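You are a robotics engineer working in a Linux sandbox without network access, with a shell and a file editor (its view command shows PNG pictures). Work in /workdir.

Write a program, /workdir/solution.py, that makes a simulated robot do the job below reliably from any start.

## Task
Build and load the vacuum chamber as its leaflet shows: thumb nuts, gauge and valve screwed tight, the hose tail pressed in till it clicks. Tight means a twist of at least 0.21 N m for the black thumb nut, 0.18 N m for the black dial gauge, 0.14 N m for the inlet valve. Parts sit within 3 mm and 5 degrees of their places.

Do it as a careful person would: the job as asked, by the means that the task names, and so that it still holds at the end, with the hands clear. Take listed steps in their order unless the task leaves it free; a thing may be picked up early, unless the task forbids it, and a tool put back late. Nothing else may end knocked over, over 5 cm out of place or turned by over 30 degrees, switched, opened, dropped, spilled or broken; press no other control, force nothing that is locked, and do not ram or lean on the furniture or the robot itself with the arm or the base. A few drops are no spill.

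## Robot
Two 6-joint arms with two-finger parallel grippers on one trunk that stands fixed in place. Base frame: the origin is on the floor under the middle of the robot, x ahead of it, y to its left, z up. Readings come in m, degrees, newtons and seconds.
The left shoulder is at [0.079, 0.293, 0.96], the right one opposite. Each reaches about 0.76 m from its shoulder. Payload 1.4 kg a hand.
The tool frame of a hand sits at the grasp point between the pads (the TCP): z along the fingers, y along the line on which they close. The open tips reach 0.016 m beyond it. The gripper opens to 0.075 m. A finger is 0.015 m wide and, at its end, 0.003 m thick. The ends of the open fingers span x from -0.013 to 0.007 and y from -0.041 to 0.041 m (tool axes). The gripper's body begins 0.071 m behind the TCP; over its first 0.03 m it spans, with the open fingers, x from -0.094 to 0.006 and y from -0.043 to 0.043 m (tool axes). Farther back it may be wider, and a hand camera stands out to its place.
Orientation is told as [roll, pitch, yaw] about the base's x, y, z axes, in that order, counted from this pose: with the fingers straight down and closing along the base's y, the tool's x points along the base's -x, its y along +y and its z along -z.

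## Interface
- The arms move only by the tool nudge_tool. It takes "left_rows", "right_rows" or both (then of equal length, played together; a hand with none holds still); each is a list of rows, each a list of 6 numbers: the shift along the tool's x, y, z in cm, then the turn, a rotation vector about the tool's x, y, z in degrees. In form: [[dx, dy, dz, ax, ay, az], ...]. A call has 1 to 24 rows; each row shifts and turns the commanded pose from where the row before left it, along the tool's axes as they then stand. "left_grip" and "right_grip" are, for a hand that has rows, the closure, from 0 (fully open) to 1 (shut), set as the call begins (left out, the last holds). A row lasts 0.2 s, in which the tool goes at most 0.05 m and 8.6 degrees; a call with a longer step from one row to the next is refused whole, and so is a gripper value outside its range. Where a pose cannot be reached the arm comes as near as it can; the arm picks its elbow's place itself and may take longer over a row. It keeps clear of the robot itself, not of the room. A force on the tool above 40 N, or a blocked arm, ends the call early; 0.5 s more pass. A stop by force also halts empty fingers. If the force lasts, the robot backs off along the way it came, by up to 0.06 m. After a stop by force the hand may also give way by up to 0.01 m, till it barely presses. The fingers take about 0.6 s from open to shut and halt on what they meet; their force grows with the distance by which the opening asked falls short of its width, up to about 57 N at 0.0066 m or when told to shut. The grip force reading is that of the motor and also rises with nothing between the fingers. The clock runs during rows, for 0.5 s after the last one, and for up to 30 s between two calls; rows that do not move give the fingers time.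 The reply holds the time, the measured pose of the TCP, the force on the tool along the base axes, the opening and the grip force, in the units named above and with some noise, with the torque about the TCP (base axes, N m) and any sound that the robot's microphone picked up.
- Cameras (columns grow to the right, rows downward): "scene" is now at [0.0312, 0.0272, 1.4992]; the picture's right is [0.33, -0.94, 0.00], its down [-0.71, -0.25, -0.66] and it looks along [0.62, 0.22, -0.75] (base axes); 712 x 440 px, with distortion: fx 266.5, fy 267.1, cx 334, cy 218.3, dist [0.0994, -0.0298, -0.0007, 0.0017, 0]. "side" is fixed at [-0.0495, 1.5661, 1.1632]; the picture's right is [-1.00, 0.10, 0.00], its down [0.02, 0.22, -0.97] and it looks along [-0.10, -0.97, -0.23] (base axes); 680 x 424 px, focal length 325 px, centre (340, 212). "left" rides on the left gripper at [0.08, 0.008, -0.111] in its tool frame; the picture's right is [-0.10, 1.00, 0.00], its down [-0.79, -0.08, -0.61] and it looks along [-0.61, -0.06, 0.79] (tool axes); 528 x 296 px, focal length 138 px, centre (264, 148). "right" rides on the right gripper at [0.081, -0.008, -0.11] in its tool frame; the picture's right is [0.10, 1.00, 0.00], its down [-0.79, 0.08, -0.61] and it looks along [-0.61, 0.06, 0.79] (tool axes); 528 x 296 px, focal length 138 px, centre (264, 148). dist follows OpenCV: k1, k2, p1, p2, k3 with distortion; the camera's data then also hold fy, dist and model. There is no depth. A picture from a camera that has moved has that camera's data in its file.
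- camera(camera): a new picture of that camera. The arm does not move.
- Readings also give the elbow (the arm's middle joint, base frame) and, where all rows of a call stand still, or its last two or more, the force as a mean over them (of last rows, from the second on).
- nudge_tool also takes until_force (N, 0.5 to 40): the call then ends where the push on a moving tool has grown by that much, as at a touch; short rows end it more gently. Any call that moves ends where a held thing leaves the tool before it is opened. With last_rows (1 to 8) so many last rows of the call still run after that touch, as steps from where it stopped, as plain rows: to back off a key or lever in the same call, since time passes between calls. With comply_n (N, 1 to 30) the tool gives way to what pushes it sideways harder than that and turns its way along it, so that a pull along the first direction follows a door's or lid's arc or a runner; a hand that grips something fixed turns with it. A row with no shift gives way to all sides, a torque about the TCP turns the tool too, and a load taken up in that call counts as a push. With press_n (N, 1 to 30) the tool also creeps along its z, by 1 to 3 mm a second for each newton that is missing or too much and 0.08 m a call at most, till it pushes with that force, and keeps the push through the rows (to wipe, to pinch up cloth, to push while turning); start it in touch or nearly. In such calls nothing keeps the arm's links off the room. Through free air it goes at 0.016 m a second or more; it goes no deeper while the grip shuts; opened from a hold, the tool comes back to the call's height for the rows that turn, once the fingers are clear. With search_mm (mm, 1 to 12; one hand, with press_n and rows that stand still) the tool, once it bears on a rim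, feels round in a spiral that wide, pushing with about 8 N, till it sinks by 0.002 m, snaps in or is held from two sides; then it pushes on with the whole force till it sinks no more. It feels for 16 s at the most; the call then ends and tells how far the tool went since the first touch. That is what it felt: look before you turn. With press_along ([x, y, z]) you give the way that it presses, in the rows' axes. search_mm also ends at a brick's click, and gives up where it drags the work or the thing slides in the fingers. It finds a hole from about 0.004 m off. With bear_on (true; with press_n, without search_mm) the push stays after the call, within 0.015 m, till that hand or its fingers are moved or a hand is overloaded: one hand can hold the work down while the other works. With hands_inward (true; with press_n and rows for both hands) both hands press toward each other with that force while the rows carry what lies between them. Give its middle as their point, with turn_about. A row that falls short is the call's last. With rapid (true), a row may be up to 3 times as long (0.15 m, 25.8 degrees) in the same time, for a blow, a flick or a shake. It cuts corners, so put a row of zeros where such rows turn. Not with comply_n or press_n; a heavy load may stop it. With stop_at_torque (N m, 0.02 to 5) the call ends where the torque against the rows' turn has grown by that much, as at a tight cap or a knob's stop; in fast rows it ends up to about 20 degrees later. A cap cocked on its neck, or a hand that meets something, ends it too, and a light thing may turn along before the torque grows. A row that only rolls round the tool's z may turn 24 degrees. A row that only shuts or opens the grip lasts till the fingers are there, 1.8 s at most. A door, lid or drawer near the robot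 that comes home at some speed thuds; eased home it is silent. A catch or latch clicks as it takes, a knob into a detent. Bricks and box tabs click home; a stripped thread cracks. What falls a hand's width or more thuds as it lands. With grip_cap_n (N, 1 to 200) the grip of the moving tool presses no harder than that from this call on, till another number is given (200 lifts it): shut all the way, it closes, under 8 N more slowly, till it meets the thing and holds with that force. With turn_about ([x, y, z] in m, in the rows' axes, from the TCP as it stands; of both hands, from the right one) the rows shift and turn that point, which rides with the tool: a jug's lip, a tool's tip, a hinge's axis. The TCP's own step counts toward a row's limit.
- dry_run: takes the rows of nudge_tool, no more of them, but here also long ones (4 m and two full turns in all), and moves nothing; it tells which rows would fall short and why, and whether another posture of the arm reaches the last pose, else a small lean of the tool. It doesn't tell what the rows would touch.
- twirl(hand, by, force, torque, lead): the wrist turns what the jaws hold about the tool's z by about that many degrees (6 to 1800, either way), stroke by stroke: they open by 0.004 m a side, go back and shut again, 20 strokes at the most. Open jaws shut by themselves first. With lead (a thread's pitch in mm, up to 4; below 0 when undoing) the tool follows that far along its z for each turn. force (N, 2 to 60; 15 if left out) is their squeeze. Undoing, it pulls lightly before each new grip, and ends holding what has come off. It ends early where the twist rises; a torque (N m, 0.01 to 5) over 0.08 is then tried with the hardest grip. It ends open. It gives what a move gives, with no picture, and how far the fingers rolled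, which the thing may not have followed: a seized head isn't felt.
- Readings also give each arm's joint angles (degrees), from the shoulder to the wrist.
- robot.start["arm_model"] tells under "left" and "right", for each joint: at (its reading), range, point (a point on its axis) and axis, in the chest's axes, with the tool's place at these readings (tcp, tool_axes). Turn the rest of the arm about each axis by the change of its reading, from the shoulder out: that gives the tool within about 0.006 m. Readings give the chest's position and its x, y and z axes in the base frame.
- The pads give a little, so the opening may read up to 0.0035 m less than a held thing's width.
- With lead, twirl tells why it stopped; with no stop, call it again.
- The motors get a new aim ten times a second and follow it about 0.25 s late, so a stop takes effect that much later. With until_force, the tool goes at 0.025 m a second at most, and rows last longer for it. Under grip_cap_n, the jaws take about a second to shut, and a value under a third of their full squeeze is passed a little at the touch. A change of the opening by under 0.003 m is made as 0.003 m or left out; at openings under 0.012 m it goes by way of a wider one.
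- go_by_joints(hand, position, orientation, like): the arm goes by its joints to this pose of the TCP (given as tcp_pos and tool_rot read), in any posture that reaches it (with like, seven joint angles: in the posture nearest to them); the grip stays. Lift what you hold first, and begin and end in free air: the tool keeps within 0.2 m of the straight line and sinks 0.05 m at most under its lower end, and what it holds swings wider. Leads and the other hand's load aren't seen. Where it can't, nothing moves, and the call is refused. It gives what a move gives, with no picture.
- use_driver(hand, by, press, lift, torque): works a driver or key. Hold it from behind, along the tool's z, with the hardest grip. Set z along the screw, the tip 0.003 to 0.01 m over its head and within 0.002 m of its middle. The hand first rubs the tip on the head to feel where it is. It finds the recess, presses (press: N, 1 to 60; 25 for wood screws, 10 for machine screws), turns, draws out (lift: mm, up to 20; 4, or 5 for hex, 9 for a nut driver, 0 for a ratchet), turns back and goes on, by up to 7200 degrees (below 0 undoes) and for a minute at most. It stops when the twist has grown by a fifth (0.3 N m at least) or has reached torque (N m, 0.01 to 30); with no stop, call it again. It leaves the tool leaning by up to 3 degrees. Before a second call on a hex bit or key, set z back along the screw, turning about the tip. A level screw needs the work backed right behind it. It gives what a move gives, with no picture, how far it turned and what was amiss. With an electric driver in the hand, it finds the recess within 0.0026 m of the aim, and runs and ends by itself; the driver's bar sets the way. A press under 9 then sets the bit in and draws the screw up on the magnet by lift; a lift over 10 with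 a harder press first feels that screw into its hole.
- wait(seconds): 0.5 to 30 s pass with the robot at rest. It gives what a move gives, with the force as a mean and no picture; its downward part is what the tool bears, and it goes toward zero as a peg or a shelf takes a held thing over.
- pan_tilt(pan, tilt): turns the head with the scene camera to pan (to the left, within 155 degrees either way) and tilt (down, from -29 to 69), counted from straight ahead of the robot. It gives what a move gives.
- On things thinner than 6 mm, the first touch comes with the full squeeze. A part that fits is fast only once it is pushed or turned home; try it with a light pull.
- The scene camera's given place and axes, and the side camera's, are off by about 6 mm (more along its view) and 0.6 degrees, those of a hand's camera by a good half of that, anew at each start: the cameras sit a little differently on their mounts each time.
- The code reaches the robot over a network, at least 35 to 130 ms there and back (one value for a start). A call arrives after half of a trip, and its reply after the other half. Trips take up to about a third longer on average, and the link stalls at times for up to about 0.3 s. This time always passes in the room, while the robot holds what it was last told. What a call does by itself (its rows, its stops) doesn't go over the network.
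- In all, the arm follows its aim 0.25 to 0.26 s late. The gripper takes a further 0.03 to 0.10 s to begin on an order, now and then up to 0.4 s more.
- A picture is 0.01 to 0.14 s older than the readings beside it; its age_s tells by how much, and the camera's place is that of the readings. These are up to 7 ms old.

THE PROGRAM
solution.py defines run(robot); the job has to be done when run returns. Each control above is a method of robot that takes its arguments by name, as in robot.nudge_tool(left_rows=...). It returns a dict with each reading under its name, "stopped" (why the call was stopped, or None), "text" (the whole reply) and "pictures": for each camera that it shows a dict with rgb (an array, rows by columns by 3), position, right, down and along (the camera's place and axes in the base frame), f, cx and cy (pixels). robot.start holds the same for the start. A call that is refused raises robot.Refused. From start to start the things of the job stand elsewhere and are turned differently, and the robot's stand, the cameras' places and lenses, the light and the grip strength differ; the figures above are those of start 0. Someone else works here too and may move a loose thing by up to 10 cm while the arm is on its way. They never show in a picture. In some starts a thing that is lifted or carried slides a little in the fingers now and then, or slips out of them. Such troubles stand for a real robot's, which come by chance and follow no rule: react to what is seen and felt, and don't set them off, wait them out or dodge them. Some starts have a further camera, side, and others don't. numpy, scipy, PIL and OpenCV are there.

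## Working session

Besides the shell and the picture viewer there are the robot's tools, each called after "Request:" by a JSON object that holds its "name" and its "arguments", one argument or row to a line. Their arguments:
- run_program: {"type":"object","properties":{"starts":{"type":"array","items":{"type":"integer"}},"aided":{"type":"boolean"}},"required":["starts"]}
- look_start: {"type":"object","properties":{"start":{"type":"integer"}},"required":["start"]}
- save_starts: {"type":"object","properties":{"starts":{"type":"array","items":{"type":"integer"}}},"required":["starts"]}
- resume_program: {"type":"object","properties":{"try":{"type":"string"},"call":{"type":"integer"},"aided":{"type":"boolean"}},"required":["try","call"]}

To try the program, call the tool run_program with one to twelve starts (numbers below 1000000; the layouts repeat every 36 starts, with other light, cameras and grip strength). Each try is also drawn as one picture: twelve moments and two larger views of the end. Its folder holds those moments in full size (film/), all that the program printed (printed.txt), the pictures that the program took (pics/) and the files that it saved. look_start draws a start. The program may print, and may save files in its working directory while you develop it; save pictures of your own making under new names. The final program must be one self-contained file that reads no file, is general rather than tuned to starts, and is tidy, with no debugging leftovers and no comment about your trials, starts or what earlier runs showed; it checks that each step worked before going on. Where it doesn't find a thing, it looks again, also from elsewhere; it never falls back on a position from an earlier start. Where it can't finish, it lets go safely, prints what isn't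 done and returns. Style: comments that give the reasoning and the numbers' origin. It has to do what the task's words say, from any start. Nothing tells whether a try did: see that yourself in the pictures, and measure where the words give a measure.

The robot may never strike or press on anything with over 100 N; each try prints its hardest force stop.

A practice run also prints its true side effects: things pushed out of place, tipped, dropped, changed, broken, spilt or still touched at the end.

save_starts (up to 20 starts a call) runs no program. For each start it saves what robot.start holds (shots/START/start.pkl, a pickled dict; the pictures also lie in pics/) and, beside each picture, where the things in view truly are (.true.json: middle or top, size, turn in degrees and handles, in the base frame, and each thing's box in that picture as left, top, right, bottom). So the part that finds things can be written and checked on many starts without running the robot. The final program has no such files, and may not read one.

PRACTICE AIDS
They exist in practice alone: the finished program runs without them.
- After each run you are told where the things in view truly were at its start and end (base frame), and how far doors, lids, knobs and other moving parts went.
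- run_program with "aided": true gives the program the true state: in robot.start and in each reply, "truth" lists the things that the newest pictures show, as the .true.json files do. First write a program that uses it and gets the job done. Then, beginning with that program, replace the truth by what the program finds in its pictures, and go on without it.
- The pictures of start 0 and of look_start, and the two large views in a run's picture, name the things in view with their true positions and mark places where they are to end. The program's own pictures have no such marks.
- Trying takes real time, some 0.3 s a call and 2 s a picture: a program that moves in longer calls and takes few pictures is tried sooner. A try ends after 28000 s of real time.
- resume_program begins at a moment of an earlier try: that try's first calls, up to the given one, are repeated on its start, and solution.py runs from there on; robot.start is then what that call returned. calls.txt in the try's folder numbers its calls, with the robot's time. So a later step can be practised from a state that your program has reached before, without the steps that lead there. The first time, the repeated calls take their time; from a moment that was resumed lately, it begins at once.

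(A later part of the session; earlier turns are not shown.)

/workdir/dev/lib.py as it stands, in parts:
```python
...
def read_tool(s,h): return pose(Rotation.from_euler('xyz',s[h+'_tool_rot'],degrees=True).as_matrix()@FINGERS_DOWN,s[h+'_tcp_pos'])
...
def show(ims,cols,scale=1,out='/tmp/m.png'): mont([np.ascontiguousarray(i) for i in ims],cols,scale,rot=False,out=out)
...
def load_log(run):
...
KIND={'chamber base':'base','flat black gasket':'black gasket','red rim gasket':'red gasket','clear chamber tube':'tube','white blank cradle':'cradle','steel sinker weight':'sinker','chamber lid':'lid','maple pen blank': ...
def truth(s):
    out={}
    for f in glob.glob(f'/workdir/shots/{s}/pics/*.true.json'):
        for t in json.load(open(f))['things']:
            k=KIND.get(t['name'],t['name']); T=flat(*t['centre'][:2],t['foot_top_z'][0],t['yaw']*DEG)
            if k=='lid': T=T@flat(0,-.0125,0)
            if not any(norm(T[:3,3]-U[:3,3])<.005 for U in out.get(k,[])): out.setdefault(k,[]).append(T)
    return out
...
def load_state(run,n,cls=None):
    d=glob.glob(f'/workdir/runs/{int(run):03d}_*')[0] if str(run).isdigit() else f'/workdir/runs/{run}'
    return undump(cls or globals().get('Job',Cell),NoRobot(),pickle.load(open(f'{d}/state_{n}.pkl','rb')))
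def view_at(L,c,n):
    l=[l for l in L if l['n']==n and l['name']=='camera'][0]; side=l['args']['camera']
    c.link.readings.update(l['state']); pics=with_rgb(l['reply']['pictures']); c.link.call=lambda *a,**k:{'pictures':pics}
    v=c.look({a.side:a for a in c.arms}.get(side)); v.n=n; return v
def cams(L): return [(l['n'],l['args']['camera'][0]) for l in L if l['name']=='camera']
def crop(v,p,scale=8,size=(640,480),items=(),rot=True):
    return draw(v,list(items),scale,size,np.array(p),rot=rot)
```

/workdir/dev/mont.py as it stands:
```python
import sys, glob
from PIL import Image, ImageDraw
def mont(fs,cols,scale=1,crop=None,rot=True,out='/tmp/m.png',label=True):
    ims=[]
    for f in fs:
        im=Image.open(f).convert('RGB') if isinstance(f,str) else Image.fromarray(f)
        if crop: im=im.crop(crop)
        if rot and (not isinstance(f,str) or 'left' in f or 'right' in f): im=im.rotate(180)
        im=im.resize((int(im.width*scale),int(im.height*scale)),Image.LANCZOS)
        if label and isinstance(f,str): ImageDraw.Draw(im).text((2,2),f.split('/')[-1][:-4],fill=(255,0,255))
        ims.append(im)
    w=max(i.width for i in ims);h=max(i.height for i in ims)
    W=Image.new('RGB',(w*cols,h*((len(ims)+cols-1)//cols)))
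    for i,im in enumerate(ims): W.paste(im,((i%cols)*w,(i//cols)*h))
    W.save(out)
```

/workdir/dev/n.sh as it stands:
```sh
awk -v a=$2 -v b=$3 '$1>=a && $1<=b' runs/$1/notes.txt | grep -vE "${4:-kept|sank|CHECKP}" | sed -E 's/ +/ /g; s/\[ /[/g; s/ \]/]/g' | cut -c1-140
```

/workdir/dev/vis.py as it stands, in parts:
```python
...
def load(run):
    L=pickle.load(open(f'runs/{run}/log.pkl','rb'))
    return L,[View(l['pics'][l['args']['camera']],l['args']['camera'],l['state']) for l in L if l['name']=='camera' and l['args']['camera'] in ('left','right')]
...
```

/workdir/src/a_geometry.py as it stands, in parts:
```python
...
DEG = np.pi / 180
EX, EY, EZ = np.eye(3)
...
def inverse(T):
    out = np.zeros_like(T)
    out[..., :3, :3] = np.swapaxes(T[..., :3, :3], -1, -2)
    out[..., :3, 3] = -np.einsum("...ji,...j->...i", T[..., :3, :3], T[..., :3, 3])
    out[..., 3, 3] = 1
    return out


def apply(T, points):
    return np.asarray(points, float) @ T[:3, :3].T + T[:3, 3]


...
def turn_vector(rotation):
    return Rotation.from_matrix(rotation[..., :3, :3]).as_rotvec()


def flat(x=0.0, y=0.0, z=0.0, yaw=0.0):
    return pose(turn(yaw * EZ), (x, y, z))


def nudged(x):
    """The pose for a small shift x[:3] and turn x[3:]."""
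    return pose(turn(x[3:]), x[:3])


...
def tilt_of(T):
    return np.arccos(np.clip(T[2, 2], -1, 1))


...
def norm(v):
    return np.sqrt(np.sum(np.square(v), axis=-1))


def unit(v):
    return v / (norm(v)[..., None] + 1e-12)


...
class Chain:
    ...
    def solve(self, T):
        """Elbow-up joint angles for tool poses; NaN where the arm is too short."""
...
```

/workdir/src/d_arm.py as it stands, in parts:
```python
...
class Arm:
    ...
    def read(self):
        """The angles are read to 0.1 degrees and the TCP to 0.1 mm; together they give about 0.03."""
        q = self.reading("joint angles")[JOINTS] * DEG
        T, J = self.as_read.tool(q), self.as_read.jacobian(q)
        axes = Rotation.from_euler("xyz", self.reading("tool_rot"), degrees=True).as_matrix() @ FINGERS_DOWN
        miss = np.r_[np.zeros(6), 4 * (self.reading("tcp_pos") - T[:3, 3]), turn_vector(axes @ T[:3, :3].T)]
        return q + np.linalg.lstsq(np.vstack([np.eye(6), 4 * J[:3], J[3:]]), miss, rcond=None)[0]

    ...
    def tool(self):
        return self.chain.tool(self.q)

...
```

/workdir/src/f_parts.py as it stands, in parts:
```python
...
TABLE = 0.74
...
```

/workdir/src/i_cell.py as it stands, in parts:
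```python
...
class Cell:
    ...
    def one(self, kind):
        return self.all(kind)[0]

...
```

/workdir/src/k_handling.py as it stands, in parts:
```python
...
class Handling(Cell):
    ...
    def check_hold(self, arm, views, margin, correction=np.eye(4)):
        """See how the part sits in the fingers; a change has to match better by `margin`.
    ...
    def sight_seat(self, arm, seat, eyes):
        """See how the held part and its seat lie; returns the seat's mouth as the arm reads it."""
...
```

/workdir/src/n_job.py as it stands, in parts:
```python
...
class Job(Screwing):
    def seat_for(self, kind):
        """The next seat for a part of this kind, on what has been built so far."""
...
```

```bash
cd /workdir && cat dev/moves.py | head -20; python dev/moves.py 035_start3 126 312 washer | head -40; bash dev/n.sh 035_start20 83 116
```

```text
"""python dev/moves.py RUN a b [words]: when things moved (truth)"""
import pickle,sys,numpy as np
L=pickle.load(open(f'/workdir/runs/{sys.argv[1]}/log.pkl','rb')); a,b=int(sys.argv[2]),int(sys.argv[3]); W=sys.argv[4:]; last={}
for l in L:
    out=[]
    for t in l['reply'].get('truth') or []:
        k=t['name']; v=np.r_[t['centre'][:2],t['foot_top_z'][0],t['tilt']/2000]; old=last.setdefault(k,[])
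        if not any(np.abs(v-o).max()<.0016 for o in old[-12:]):
            if old and (not W or any(w in k for w in W)): out.append(f"{k.split()[-1]} {np.round(v[:3]*1000).astype(int)} y{t['yaw']:.0f} t{t['tilt']}")
            old.append(v)
    if out and a<=l['n']<=b: print(l['n'],'; '.join(out))
134 washer [ 457 -171  789] y-92 t1
136 washer [413  33 921] y-66 t3
138 washer [416  36 909] y-65 t5
139 washer [421  40 913] y-65 t11
141 washer [418  38 909] y-66 t6
144 washer [418  40 909] y-66 t5
145 washer [417  39 907] y-66 t6
147 washer [417  39 905] y-66 t6
151 washer [420  41 905] y-66 t5
152 washer [419  39 905] y-66 t6
154 washer [419  40 899] y-66 t6; washer [ 456 -226  766] y-91 t0; washer [ 454 -282  766] y-91 t0
156 washer [418  39 900] y-66 t11
157 washer [419  40 907] y-66 t10
158 washer [416  37 910] y-66 t5
159 washer [424  41 917] y-66 t11
170 washer [417  39 899] y-66 t6
172 washer [417  38 906] y-66 t10
174 washer [421  39 909] y-66 t12
176 washer [418  39 909] y-67 t6
179 washer [417  40 906] y-66 t6
181 washer [421  42 916] y-66 t11
182 washer [420  41 909] y-66 t12; washer [ 456 -226  766] y-91 t0; washer [ 454 -282  766] y-91 t0
183 washer [419  40 904] y-66 t13
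185 washer [421  42 905] y-66 t12
188 washer [420  41 911] y-66 t13
191 washer [419  40 896] y-66 t14
193 washer [418  39 900] y-67 t5
194 washer [419  40 907] y-67 t5
195 washer [416  37 905] y-66 t4
200 washer [417  35 900] y-67 t3
206 washer [418  36 907] y-67 t3
208 washer [416  38 909] y-67 t6
209 washer [415  37 898] y-67 t8; washer [ 456 -226  766] y-91 t0; washer [ 454 -282  766] y-91 t0
220 washer [416  38 900] y-67 t8
230 washer [417  37 898] y-67 t8
235 washer [418  38 907] y-67 t7
239 washer [417  37 905] y-67 t8
249 washer [418  38 901] y-67 t8
256 washer [418  39 909] y-67 t7
260 washer [415  36 900] y-67 t9
 83 DRAG left 11.98 47.00 [-128.51 23.47 -0.35] [30.86 33.52 29.74]
 85 sight base [0.43 -1.24 1.1] 0.34 0.70 0.70
 87 sight base [-1.33 -1.47 1.2] -0.05 0.61 0.57
 89 at grasp [0.86 0.27 1.09] [-0.46 -0.11 -0.12]
 90 opening 3.90 59.9
 91 pull [-12.73 2.61 -0.03 0. 0. 0.] [-0.55 5.13 1.21] 0.77 3.40
 92 pull [-12.87 3.9 -0.03 0. 0. 0.07] [-2.07 2.91 0.74] 0.63 3.10
 93 pull [-13.39 4.62 -0.03 0. 0. 0.12] [-0.99 -0.33 1.49] 0.15 3.10
 94 pull [-13.64 4.54 -0.03 0. 0. 0.14] [-2.71 -1.67 1.49] -0.14 2.80
 95 pull [-14.31 4.12 -0.03 0. 0. 0.12] [-2.91 -2.45 1.43] -0.24 3.10
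 96 pull [-15.04 3.51 -0.03 0. 0. 0.1] [-2.9 -2.81 0.95] -0.16 3.10
 97 pull [-15.77 2.81 -0.03 0. 0. 0.09] [-1.84 -2.29 0.23] -0.14 2.80
 98 pull [-16.23 2.24 -0.03 0. 0. 0.08] [-1.73 -1.24 -0.24] 0.08 2.80
 99 pull [-16.66 1.93 -0.03 0. 0. 0.08] [-0.64 -0.59 -0.86] 0.22 3.10
 103 sight base [2.48 -2.37 -1.14] 0.11 0.26 0.71
 103 FAILED the base is not where it was
 110 located base [388.8 -16.1 740.] yaw -71.3 tilt 0.0 0.89
 110 SITE [0.39 -0.02 0.74]
```

```bash
cd /workdir && bash dev/n.sh 035_start3 120 160; sed -n '/^def load_log/,$p' dev/lib.py | cut -c1-200
```

```text
 126 BASE [465.7 86.7 740.2] yaw -95.7 tilt 0.0 [466. 85.3 741.2] yaw -95.5 tilt 0.6 0.83
 126 PLAN washer right 0.54 24.00 [200. 230.]
 128 anchor right [-4.66 0.04 0.78] [0.32 -0.03 -1.86] 0.50 0.65
 128 sight washer [-0.39 -0.15 -0.] -0.00 0.85 0.83
 130 anchor right [-4.92 0.22 0.62] [-0.07 0.07 -2.51] 0.61 0.62
 130 sight washer [-0.18 0.62 -0.] 0.00 0.72 0.83
 132 at grasp [-0.45 0.3 -0.09] [0.12 -0.01 0.82]
 133 opening 19.50 36.4
 135 held [-0.75 -0.1 -1.42] [-0.04 3.52 -0.] 0.69 0.65 0.56 19.50
 137 anchor right [-0.27 1.95 1.3] [0.62 0.26 -0.02] 0.82 0.79
 137 target [0.03 -0.15 -0.03] 0.70 0.68
 137 held [0.23 0.06 0.32] [0.03 -0.28 0.03] 0.64 0.58 0.56 19.50
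 140 anchor right [-1.39 0.82 1.52] [0.41 0.1 -0.05] 0.86 0.73
 140 target [-0.04 -0.09 -0.02] 0.73 0.73
 140 held [-0.86 0.02 -1.29] [0.01 7.23 -0.01] 0.72 0.54 0.56 19.50
 140 miss [-1.94 0.4] -0.15 askew 6.69 above 13.54
 148 anchor right [0.27 0.34 1.09] [0.17 0.44 -0.11] 0.84 0.74
 148 target [-0.02 -0.1 -0.02] 0.83 0.51
 148 held [-0.74 -0.06 -0.41] [-0. -3.8 -0.08] 0.54 0.54 0.60 19.50
 148 miss [1.85 0.95] -0.05 askew 0.66 above 3.86
 154 hook touch [-3.34 0.32 -1.97] tip 17.00 [-2.5 -2.2 -1.6]
 155 hook swept [-1.56 -0.18 -2.4] tip 17.00 [4. 3.1 3.2]
 156 hook level [-3.78 -0.88 -0.76] tip 17.00 [1.4 2.1 3.]
 160 anchor right [-2.05 -0.17 1.61] [-0.07 0.41 -0.01] 0.85 0.74
 160 target [0.06 -0.01 0.01] 0.56 0.73
 160 held [-1.08 0.14 -0.39] [-0.01 -5.33 -0.] 0.62 0.63 0.59 19.50
 160 miss [-4.1 0.15] -0.09 askew 5.83 above 16.21
def load_log(run):
    d=glob.glob(f'/workdir/runs/{int(run):03d}_*')[0] if str(run).isdigit() else f'/workdir/runs/{run}'
    L=pickle.load(open(d+'/log.pkl','rb')); state={}
    fs={c:sorted(glob.glob(d+f'/pics/*_{c}.png'),key=lambda f:int(os.path.basename(f).split('_')[0])) for c in ('left','right','scene','side')}
    for l in L:
        state={**state,**l['reply']}; l['state']=state
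        for c,p in (l['reply'].get('pictures') or {}).items():
            if fs[c]: p['file']=fs[c].pop(0)
    return L
def with_rgb(pics): return {c:{**p,'rgb':np.array(Image.open(p['file']).convert('RGB'))} for c,p in pics.items() if 'file' in p}
def log_views(L,cal=None):
    link=FakeLink({**L[0]['reply'],'pictures':with_rgb(L[0]['reply']['pictures'])}); arms={h:Arm(link,h) for h in ('left','right')}; V=[]
    if cal:
        for h in arms: arms[h].offsets,arms[h].mount,arms[h].chain.root=cal[h]
    for l in L:
        if l['name']=='camera':
            c=l['args']['camera']; link.readings.update(l['state']); link.pic=with_rgb(l['reply']['pictures'])
            V.append(arms[c].look() if c in arms else View(link.pic[c])); V[-1].n=l['n']; V[-1].state=l['state']
    return arms,V
KIND={'chamber base':'base','flat black gasket':'black gasket','red rim gasket':'red gasket','clear chamber tube':'tube','white blank cradle':'cradle','steel sinker weight':'sinker','chamber lid':'lid
def truth(s):
    out={}
    for f in glob.glob(f'/workdir/shots/{s}/pics/*.true.json'):
        for t in json.load(open(f))['things']:
            k=KIND.get(t['name'],t['name']); T=flat(*t['centre'][:2],t['foot_top_z'][0],t['yaw']*DEG)
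            if k=='lid': T=T@flat(0,-.0125,0)
            if not any(norm(T[:3,3]-U[:3,3])<.005 for U in out.get(k,[])): out.setdefault(k,[]).append(T)
    return out
exec(open('/workdir/dev/tail.py').read().replace('Link.call=_call',''))
def note(*a): print(*[f'{x:.2f}' if isinstance(x,float) else x for x in a])
def checkpoint(*a): pass
class NoRobot: start={}
def load_state(run,n,cls=None):
    d=glob.glob(f'/workdir/runs/{int(run):03d}_*')[0] if str(run).isdigit() else f'/workdir/runs/{run}'
    return undump(cls or globals().get('Job',Cell),NoRobot(),pickle.load(open(f'{d}/state_{n}.pkl','rb')))
def view_at(L,c,n):
    l=[l for l in L if l['n']==n and l['name']=='camera'][0]; side=l['args']['camera']
    c.link.readings.update(l['state']); pics=with_rgb(l['reply']['pictures']); c.link.call=lambda *a,**k:{'pictures':pics}
    v=c.look({a.side:a for a in c.arms}.get(side)); v.n=n; return v
def cams(L): return [(l['n'],l['args']['camera'][0]) for l in L if l['name']=='camera']
def crop(v,p,scale=8,size=(640,480),items=(),rot=True):
    return draw(v,list(items),scale,size,np.array(p),rot=rot)
```

```bash
cd /workdir && cat > dev/heldev.py <<'E'
"""python dev/heldev.py kinds RUN...: error of the held part against its seat, by truth"""
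exec(open('/workdir/dev/lib.py').read())
import re
NAME={v:k for k,v in KIND.items()}
def note(*a): pass
if os.environ.get('V'): exec(open(os.environ['V']).read())
def tr(l,kind,near):
    c=[t for t in l['state']['truth'] if t['name']==NAME[kind]]
    if not c: return None
    t=min(c,key=lambda t:norm(np.array(t['centre'])-near)); return t if norm(np.array(t['centre'])-near)<.1 else None
ALL=[]
for run in sys.argv[2:]:
    L=load_log(run); N=open(f'/workdir/runs/{run}/notes.txt').read().split('\n'); by={l['n']:l for l in L}
    for i,line in enumerate(N):
        m=re.match(r'\s*(\d+) CHECKPOINT took (\w+)',line)
        if not m or m[2] not in sys.argv[1]: continue
        n=int(m[1]); c=load_state(run,n); arm=[a for a in c.arms if a.held][0]; t=arm.held; seat=c.seat_for(t.kind); arm.in_hand=arm.as_taken
        end=next(int(x.split()[0]) for x in N[i:] if 'hook touch' in x or ' under ' in x)
        B=[x for l in L if l['n']<=end for x in l['reply'].get('truth') or [] if x['name']=='chamber base'][-1]
        BT=flat(*B['centre'][:2],TABLE,B['yaw']*DEG); rod=apply(BT@inverse(c.one('base').T),seat.target.T[:3,3]); out=[]
        for k in [k for k,s in cams(L) if n<=k<=end and s==arm.side[0]]:
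            v=view_at(L,c,k)
            if k==n: c.check_hold(arm,[v],.03); continue
            mouth=c.sight_seat(arm,seat,[arm]); mid=apply(arm.part,[0,0,(t.bounds[0][2]+t.bounds[1][2])/2]); T=tr(by[k],t.kind,mid)
            if T is None: continue
            e=((mid-mouth[:3,3])-(np.array(T['centre'])-rod))*1000; y=unit(arm.tool[:3,1]*[1,1,0]); x=np.cross(y,EZ)
            out=[e@x,e@y,e[2],tilt_of(inverse(mouth)@arm.part)/DEG-T['tilt']]
        if out: ALL.append(out); print(run[-7:],n,t.kind,arm.side[0],np.round(out,1))
A=np.array(ALL); print('mean',A.mean(0),'sd',A.std(0))
E
python - <<'E'
import pickle
L=pickle.load(open('/workdir/runs/035_start3/log.pkl','rb'))
print([t for t in L[140]['reply']['truth'] if 'washer' in t['name'] or 'base' in t['name']][:2])
E
(python dev/heldev.py washer 035_start{3,6,12,20} > /tmp/a.txt 2>&1 & python dev/heldev.py nut 035_start{3,6,12,20} > /tmp/b.txt 2>&1; wait); cat /tmp/a.txt /tmp/b.txt
```

```text
[{'name': 'chamber base', 'centre': [0.466, 0.086, 0.82], 'size': [0.176, 0.176, 0.16], 'yaw': -96.0, 'tilt': 0, 'foot_top_z': [0.74, 0.9]}, {'name': 'wide steel washer', 'centre': [0.421, 0.04, 0.916], 'size': [0.022, 0.022, 0.002], 'yaw': -65.0, 'tilt': 11, 'foot_top_z': [0.913, 0.92]}]
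_start3 135 washer r [-3.8  0.5 -2.2 10.1]
_start3 321 washer r [-4.7 -0.4 -1.2  1.8]
_start3 358 washer r [-4.3 -0.8 -0.3  3.3]
_start6 79 washer r [ 0.1  0.4 -1.7 -1. ]
_start6 112 washer r [ 1.2  0.1 -0.8  5.5]
_start6 141 washer r [-2.4 -0.4  4.6 -3. ]
start12 77 washer l [0.1 0.  1.2 1.9]
start12 106 washer l [0.5 0.1 0.4 1.3]
start12 138 washer l [-1.9 -0.6  0.1  0.7]
start20 128 washer l [2.1 0.6 0.9 0.5]
start20 158 washer r [-1.4 -0.7  0.8 -1.3]
start20 190 washer r [-1.3 -0.8  0.8  7.6]
mean [-1.32 -0.16  0.2   2.27] sd [2.1  0.5  1.68 3.64]
_start3 439 nut l [-0.8  0.1  0.6 -0.2]
_start6 406 nut r [-2.1 -0.8 -0.1  0.2]
start12 244 nut l [-0.5 -0.7  1.3 -0.2]
start20 251 nut r [-1.  -0.4  0.4  0.4]
mean [-1.08 -0.43  0.58  0.07] sd [0.59 0.37 0.5  0.27]
```

```bash
cd /workdir && echo "Handling.check_hold=lambda *a:None" > /tmp/v0.py; (V=/tmp/v0.py python dev/heldev.py washer 035_start{3,6,12,20} > /tmp/a.txt 2>&1 & V=/tmp/v0.py python dev/heldev.py nut 035_start{3,6,12,20} > /tmp/b.txt 2>&1; wait); cat /tmp/a.txt /tmp/b.txt; for s in 3 6 12 20; do grep -B1 "sight washer" runs/035_start$s/notes.txt | grep -v "^--" | sed -E 's/ +/ /g' | awk 'NR%4==3||NR%4==0' | paste - - | cut -c1-150; done
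```

```text
_start3 135 washer r [-0.6  0.7  1.7 -0.2]
_start3 321 washer r [-4.6 -0.3  0.7 -1. ]
_start3 358 washer r [-4.5 -1.4  1.2  1.1]
_start6 79 washer r [ 0.1  0.5 -1.7  0. ]
_start6 112 washer r [ 1.7  0.4 -0.6  0.8]
_start6 141 washer r [-2.9 -0.5  1.5  0.3]
start12 77 washer l [ 0.2 -0.   1.3 -0.4]
start12 106 washer l [0.2 0.2 0.1 0.1]
start12 138 washer l [-0.8 -0.6  2.4  0.3]
start20 128 washer l [ 1.8  0.5 -0.  -0.7]
start20 158 washer r [-1.5 -0.6  0.4  0.8]
start20 190 washer r [-1.2 -0.6  1.   4.4]
mean [-1.01 -0.15  0.67  0.47] sd [2.   0.61 1.06 1.32]
_start3 439 nut l [-0.8  0.1  0.6 -0.2]
_start6 406 nut r [-2.1 -0.8 -0.1  0.2]
start12 244 nut l [-0.5 -0.7  1.3 -0.2]
start20 251 nut r [-0.5 -0.3  0.2  0.6]
mean [-0.96 -0.41  0.52  0.11] sd [0.65 0.37 0.53 0.32]
 130 anchor right [-4.92 0.22 0.62] [-0.07 0.07 -2.51] 0.61 0.62	 130 sight washer [-0.18 0.62 -0. ] 0.00 0.72 0.83
 316 anchor right [-5.98 -0.14 1.47] [ 0.11 0.39 -1.88] 0.72 0.72	 316 sight washer [ 0.37 0.27 -0. ] -0.00 0.70 0.79
 353 anchor right [-5.69 -0.34 1.01] [ 0.1 0.35 -2.04] 0.74 0.66	 353 sight washer [-1.59 -0.29 -0. ] -0.00 0.54 0.70
 72 anchor right [-0.65 0.68 1.3 ] [-0.5 -0.15 -0.15] 0.76 0.66	 72 sight washer [ 0.14 0.12 -0. ] -0.00 0.78 0.86
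 104 anchor right [-0.4 -0.11 1.09] [-0.38 -0.16 -0.13] 0.79 0.74	 104 sight washer [0.77 1.15 0. ] 0.00 0.76 0.86
 136 anchor right [-2.22 0.8 2.73] [0.27 0.16 0.53] 0.80 0.64	 136 sight washer [ 0.04 0.27 -0. ] -0.00 0.76 0.86
 70 anchor left [-2.19 -0.94 1.82] [-0.17 0.3 -0.14] 0.71 0.52	 70 sight washer [ 0.2 -0.23 0. ] -0.00 0.82 0.84
 101 anchor left [-1.91 -0.52 2.19] [-0.44 0. -0.11] 0.68 0.59	 101 sight washer [ 0.27 -0.11 0. ] -0.00 0.74 0.84
 130 anchor left [-2.41 -0.31 2.65] [-0.34 0.11 -0.21] 0.63 0.67	 130 sight washer [ 0.19 -0.16 -0. ] 0.00 0.73 0.80
 123 anchor left [ 0.93 -2.64 4.11] [0. 0.17 0.08] 0.65 0.42	 123 sight washer [ 0.1 -0.08 -0. ] 0.00 0.73 0.83
 154 anchor right [-3.52 -0.99 1.73] [0.08 0.56 0.06] 0.75 0.71	 154 sight washer [ 0.16 0.1 -0. ] -0.00 0.86 0.86
 182 anchor right [-3.36 -1.61 1.85] [0.14 0.31 0.05] 0.74 0.67	 182 sight washer [-0.13 0.2 -0. ] -0.00 0.83 0.86
```

```bash
cd /workdir && bash dev/n.sh 035_start3 312 332 "sank|CHECK|target"; cat > /tmp/q.py <<'E'
exec(open('/workdir/dev/lib.py').read())
run='035_start3'; L=load_log(run); ims=[]
for n,ks in ((135,(135,140,148)),(321,(321,323,329))):
    c=load_state(run,n); arm=c.arms[1]; print([x for x in cams(L) if n<=x[0]<n+15])
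    for k in [x for x,_ in cams(L) if n<=x<n+15][:4]:
        v=view_at(L,c,k); T=arm.tool@arm.as_taken
        ims.append(crop(v,T[:3,3],6,(330,300),[(arm.held.solids,T)]))
show(ims,4,out='/tmp/m.png')
E
rm -f /tmp/m.png; python /tmp/q.py
```

```text
 312 PLAN washer right 1.10 36.00 [190. 240.]
 314 anchor right [-5.53 -0.33 1.82] [0.13 0.31 -1.88] 0.72 0.75
 314 sight washer [-1.33 0.61 -0.] 0.00 0.78 0.80
 316 anchor right [-5.98 -0.14 1.47] [0.11 0.39 -1.88] 0.72 0.72
 316 sight washer [0.37 0.27 -0.] -0.00 0.70 0.79
 318 at grasp [-0.57 0.1 0.51] [0.2 -0.07 0.1]
 319 opening 19.30 36.0
 321 held [0.09 -0.12 0.41] [-0.02 -3.93 -0.] 0.55 0.28 0.56 19.30
 324 anchor right [-1.06 1.41 2.03] [0.4 0.34 -0.17] 0.94 0.46
 324 held [-0.62 0.23 -1.3] [0.02 3.79 -0.01] 0.84 0.52 0.53 19.30
 327 anchor right [0.17 -0.51 2.2] [-0.03 0.4 -0.54] 0.88 0.40
 327 held [-0.22 -0.21 -0.93] [-0.03 -2.62 -0.01] 0.71 0.55 0.56 19.30
 327 miss [0.93 0.46] 0.11 askew 0.45 above 1.79
 330 hook touch [-3.39 -0.51 -0.29] tip -17.00 [-0.7 0.3 0.5]
 331 hook swept [-1.59 -0.99 -1.05] tip -17.00 [-3.6 -4.2 2.8]
 332 hook level [0.29 -1.92 -1.54] tip -17.00 [-3.9 -3.8 1.4]
[(135, 'r'), (137, 'r'), (140, 'r'), (148, 'r')]
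[(321, 'r'), (324, 'r'), (327, 'r')]
```

View /tmp/m.png

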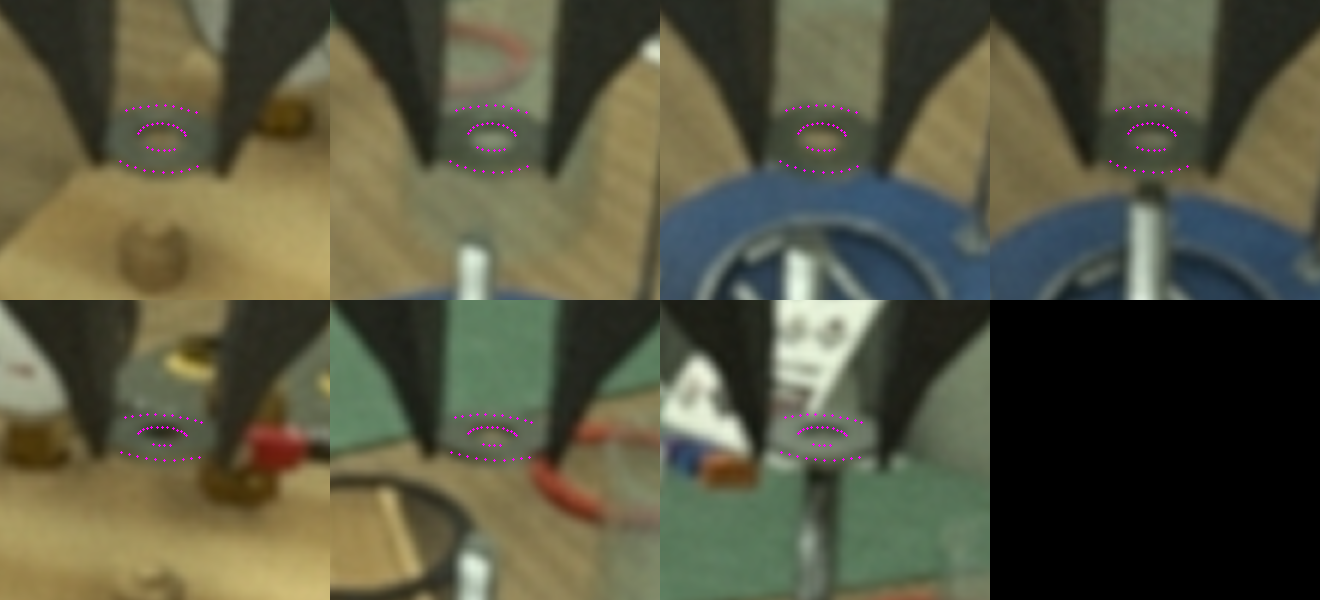

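```bash
cd /workdir && cat > /tmp/q.py <<'E'
exec(open('/workdir/dev/lib.py').read())
NAME={v:k for k,v in KIND.items()}
for s in (3,6,12,20):
    run=f'035_start{s}'; L=load_log(run); n=min(int(f.split('_')[-1][:-4]) for f in glob.glob(f'/workdir/runs/{run}/state_*')); c=load_state(run,n)
    T=[t for l in L[:n+1] for t in l['reply'].get('truth') or []]; out=[]
    for t in c.things:
        if t.on_tray:
            cand=[np.array(x['centre'][:2])-t.T[:2,3] for x in T if x['name']==NAME.get(t.kind)]
            if cand: out.append(f"{t.kind[:2]}{np.round(min(cand,key=norm)*1000,1)}")
    print(s,' '.join(out))
E
python /tmp/q.py | sed -E 's/ +/ /g; s/\[ /[/g; s/ \]/]/g'
```

```text
3 wa[-0.1 3.7] wa[-1.9 3.4] wa[-3.7 3.1] ri[-6.5 2.8] ri[-8.3 2.5] bl[-4.7 -0.8] bl[-6.4 -1.3] bl[-8. -1.8]
6 wa[-0.2 4.4] wa[-0.4 4.7] wa[-0.5 4.1] ri[0.3 3.5] ri[0.2 3.8] bl[0.3 3.8] bl[0.4 3.] bl[0.5 2.2]
12 wa[-2.6 2.1] wa[-3.1 1.6] wa[-2.5 1.2] ri[-2.9 0.7] ri[-3.3 1.2] bl[-2.7 -0.1] bl[-2.3 0.3] bl[-2.8 -0.3]
20 wa[-0.6 2.2] wa[0.2 2.1] wa[-0. 2.1] ri[0.8 2.] ri[0.6 0.9] bl[1.2 1.8] bl[1.9 0.7] bl[1.5 0.6]
```

```bash
cd /workdir && cat > /tmp/q.py <<'E'
exec(open('/workdir/dev/lib.py').read())
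for s,a,b in ((12,309,321),(20,446,455),(6,423,444)):
    run=f'035_start{s}'; L=load_log(run); c=load_state(run,a); cmd={x.side:x.chain.tool(x.aim) for x in c.arms}; ch={x.side:x.chain for x in c.arms}
    for l in L:
        if a<l['n']<=b and l['name']=='nudge_tool':
            h='left' if 'left_rows' in l['args'] else 'right'; R=np.array(l['args'][h+'_rows']); pre=cmd[h]
            for r in R: cmd[h]=cmd[h]@nudged(np.r_[r[:3]/100,r[3:]*DEG])
            if l['args'].get('rapid'):
                T=read_tool(l['state'],h); bad='out of' in l['reply']['text']; C=pre if bad else cmd[h]
                print(s,l['n'],'BAD' if bad else '', 'row1',np.abs(R[0]).max().round(6),'grip',round(l['args'][h+'_grip'],2),(C[:3,3]-T[:3,3]).round(4)*1000,round(norm(turn_vector(C@inverse(T)))/DEG,2),(ch[h].solve(C)/DEG).round(1))
E
python /tmp/q.py; grep -l "out of reach" runs/*/notes.txt; grep -h "out of reach" runs/03[0-4]*/notes.txt | cut -c1-250 | head
```

```text
12 312  row1 0.983133 grip 0.31 [17.5 -2.2 10.5] 1.26 [ 28.9  55.4  39.2  72.9 119.3  70.2]
12 313  row1 1.569252 grip 0.31 [16.6 -2.   3.7] 0.82 [ 29.   55.2  39.2  73.3 119.2  70.1]
12 314  row1 0.0 grip 1.0 [ 12.    6.5 -10.7] 2.55 [ 17.3  57.4  38.7  75.   60.5 -77.3]
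12 315  row1 0.0 grip 0.31 [15.8 -1.1  5. ] 0.56 [ 29.   55.2  39.5  72.9 119.2  70.2]
12 316  row1 0.0 grip 1.0 [11.4  5.6 -9.1] 2.42 [ 17.4  58.2  37.2  75.8  60.5 -77. ]
12 317  row1 0.0 grip 0.31 [15.7 -1.   0.4] 0.12 [ 29.   55.1  39.4  73.2 119.1  70.3]
12 318  row1 1.84823 grip 0.31 [15.2 -0.9 -2.7] 0.34 [ 29.   55.6  39.5  73.1 119.1  70.3]
12 319  row1 0.0 grip 1.0 [ 10.4   5.  -17.4] 3.21 [ 17.5  58.3  37.9  75.5  60.5 -77. ]
12 320 BAD row1 0.0 grip 0.31 [ 10.6   6.7 -18.9] 3.37 [ 17.5  58.3  37.9  75.5  60.5 -77. ]
20 449  row1 1.41349 grip 0.31 [23.4 -3.6  3.2] 0.31 [ 38.7  51.1  45.6  78.  107.7  85.7]
20 450  row1 0.0 grip 1.0 [ 18.5   7.6 -10.7] 3.77 [ 34.8  51.8  47.7  78.2  70.8 -88.1]
20 451  row1 0.0 grip 0.31 [23.9 -2.9  1.4] 0.33 [ 38.8  51.2  45.7  77.9 107.6  85.7]
20 452  row1 0.809284 grip 0.31 [23.  -2.7  0.1] 0.39 [ 38.8  51.2  45.7  77.8 107.7  85.7]
20 453  row1 0.0 grip 1.0 [ 18.1   4.5 -12.5] 3.55 [ 34.9  52.3  47.1  78.2  70.8 -87.9]
20 454 BAD row1 0.0 grip 0.31 [ 17.5   5.4 -13.7] 3.92 [ 34.9  52.3  47.1  78.2  70.8 -87.9]
6 426  row1 1.313214 grip 0.31 [ 1.5 -4.5 10.6] 0.29 [ 26.8  56.3  36.8  75.9  55.  -71.7]
6 427  row1 0.0 grip 1.0 [ 3.2 -0.2 -2. ] 1.16 [ 42.   60.3  32.   79.4 125.7  77.9]
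6 428  row1 0.0 grip 0.31 [-1.  -6.9  8. ] 0.34 [ 26.8  56.3  36.9  76.2  55.  -71.7]
6 429  row1 1.040432 grip 0.31 [ 4.8 -3.5 14. ] 1.59 [ 26.8  56.3  37.4  75.7  55.2 -71.7]
6 430  row1 0.80403 grip 0.31 [ 4.4 -3.7  9.3] 1.13 [ 26.9  56.3  37.6  75.5  55.3 -71.6]
6 431  row1 0.0 grip 1.0 [-0.1 -2.3 -0.1] 1.11 [ 42.1  57.7  37.8  76.4 125.9  78.1]
6 432  row1 0.0 grip 0.31 [ 2.5 -5.8  3.6] 0.26 [ 26.7  54.5  41.6  73.5  55.2 -71.8]
6 433  row1 0.0 grip 1.0 [-1.1 -3.8 -7.6] 1.93 [ 42.   57.9  38.2  76.5 126.   78.1]
6 434  row1 0.0 grip 0.31 [ 4.2 -5.5  2.9] 0.51 [ 26.6  54.8  42.   73.3  55.2 -71.9]
6 435  row1 0.0 grip 1.0 [ -1.9  -7.9 -10.7] 2.17 [ 42.   56.9  40.5  75.6 125.9  77.9]
6 436  row1 0.0 grip 0.31 [ 5.  -4.3  4.8] 0.67 [ 26.6  56.3  39.6  74.7  55.2 -72.1]
6 437  row1 0.904177 grip 0.31 [ 7.  -2.7  9.3] 1.62 [ 26.7  56.9  37.7  75.6  55.2 -72. ]
6 438  row1 0.689742 grip 0.31 [ 6.6 -3.2  7.3] 1.28 [ 26.6  56.4  38.   75.1  55.2 -72. ]
6 439  row1 0.0 grip 1.0 [ 1.  -5.5 -3.3] 1.42 [ 41.9  57.   39.7  75.2 126.   77.8]
6 440  row1 0.0 grip 0.31 [ 3.3 -6.3  4.7] 0.33 [ 26.7  57.1  36.9  75.6  55.2 -72. ]
6 441  row1 0.0 grip 1.0 [ 4.  -1.7 -4.9] 1.18 [ 41.8  60.   34.2  77.7 125.9  77.9]
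6 442  row1 0.0 grip 0.31 [ 4.3 -5.6  5.3] 0.49 [ 26.6  55.5  40.3  73.8  55.2 -71.9]
6 443  row1 0.0 grip 1.0 [ 0.6 -6.2 -5.2] 2.45 [36.4 34.6 82.  30.  99.7 15.4]
runs/024_start0/notes.txt
runs/025_start0/notes.txt
runs/027_start0/notes.txt
runs/028_start0/notes.txt
runs/034_start1/notes.txt
runs/034_start14/notes.txt
runs/035_start12/notes.txt
runs/035_start20/notes.txt
 105    ~ right hand out of reach, approached as far as the arm can: row 2 (row 2: the arm would meet the robot's body; short by 0.013 m and 2.0 degrees)
 156    ~ right hand out of reach, approached as far as the arm can: row 4 (row 4: the arm would meet the robot's body; short by 0.009 m and 0.0 degrees)
 157 GAVE UP blank the right arm was stopped: out of reach
 116    ~ right hand out of reach, approached as far as the arm can: row 4 (row 4: the arm would meet the robot's body; short by 0.007 m and 1.0 degrees)
```

```bash
cd /workdir && cat > /tmp/q.py <<'E'
exec(open('/workdir/dev/lib.py').read())
R={}
for s in range(24):
    try: t=truth(s)
    except Exception as e: continue
    W=t.get('washer',[])
    if len(W)<3: continue
    W=sorted(W,key=lambda T:-T[1,3]); 
    pts=np.array([T[:2,3] for T in W+t.get('ring',[])]); d=np.linalg.svd(pts-pts.mean(0))[2][0]; d*=-np.sign(d[1])
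    F=flat(*np.mean([T[:2,3] for T in W],0),TABLE,np.arctan2(d[1],d[0]))@flat(.056)
    for k in('washer','ring','gauge','valve','tail','blank'):
        for T in t.get(k,[]):
            p=(inverse(F)@T)[:3,3]*1000; R.setdefault((k,round(p[0]/20)),[]).append(p)
for k,v in sorted(R.items()): print(k,len(v),np.mean(v,0).round(2),np.std(v,0).round(2))
E
python /tmp/q.py; grep -h "sight \(gauge\|valve\|tail\|blank\|ring\)" runs/034*/notes.txt | sed -E 's/[][]/ /g' | awk '{n[$3]++; x[$3]+=$4; y[$3]+=$5} END{for(k in n) print k,n[k],2*x[k]/n[k],2*y[k]/n[k]}'
```

```text
('blank', 2) 24 [38.1  66.11  5.  ] [0.35 0.31 0.  ]
('blank', 4) 24 [83.07 66.01  5.  ] [0.35 0.34 0.  ]
('blank', 6) 24 [128.1   65.94   5.  ] [0.35 0.36 0.  ]
('ring', 3) 23 [56.04  0.04 26.  ] [0.26 0.3  0.  ]
('ring', 6) 23 [112.    -0.03  26.  ] [0.29 0.17 0.  ]
('washer', -6) 24 [-111.98   -0.03   26.  ] [0.15 0.2  0.  ]
('washer', -3) 24 [-55.97   0.04  26.  ] [0.17 0.24 0.  ]
('washer', 0) 24 [-0.05 -0.01 26.  ] [0.18 0.25 0.  ]
tail 8 -0.7175 0.27
gauge 7 -0.208571 0.622857
ring 16 -0.33375 -0.67375
blank 46 -1.90435 -1.41304
valve 8 1.9625 -0.57
```

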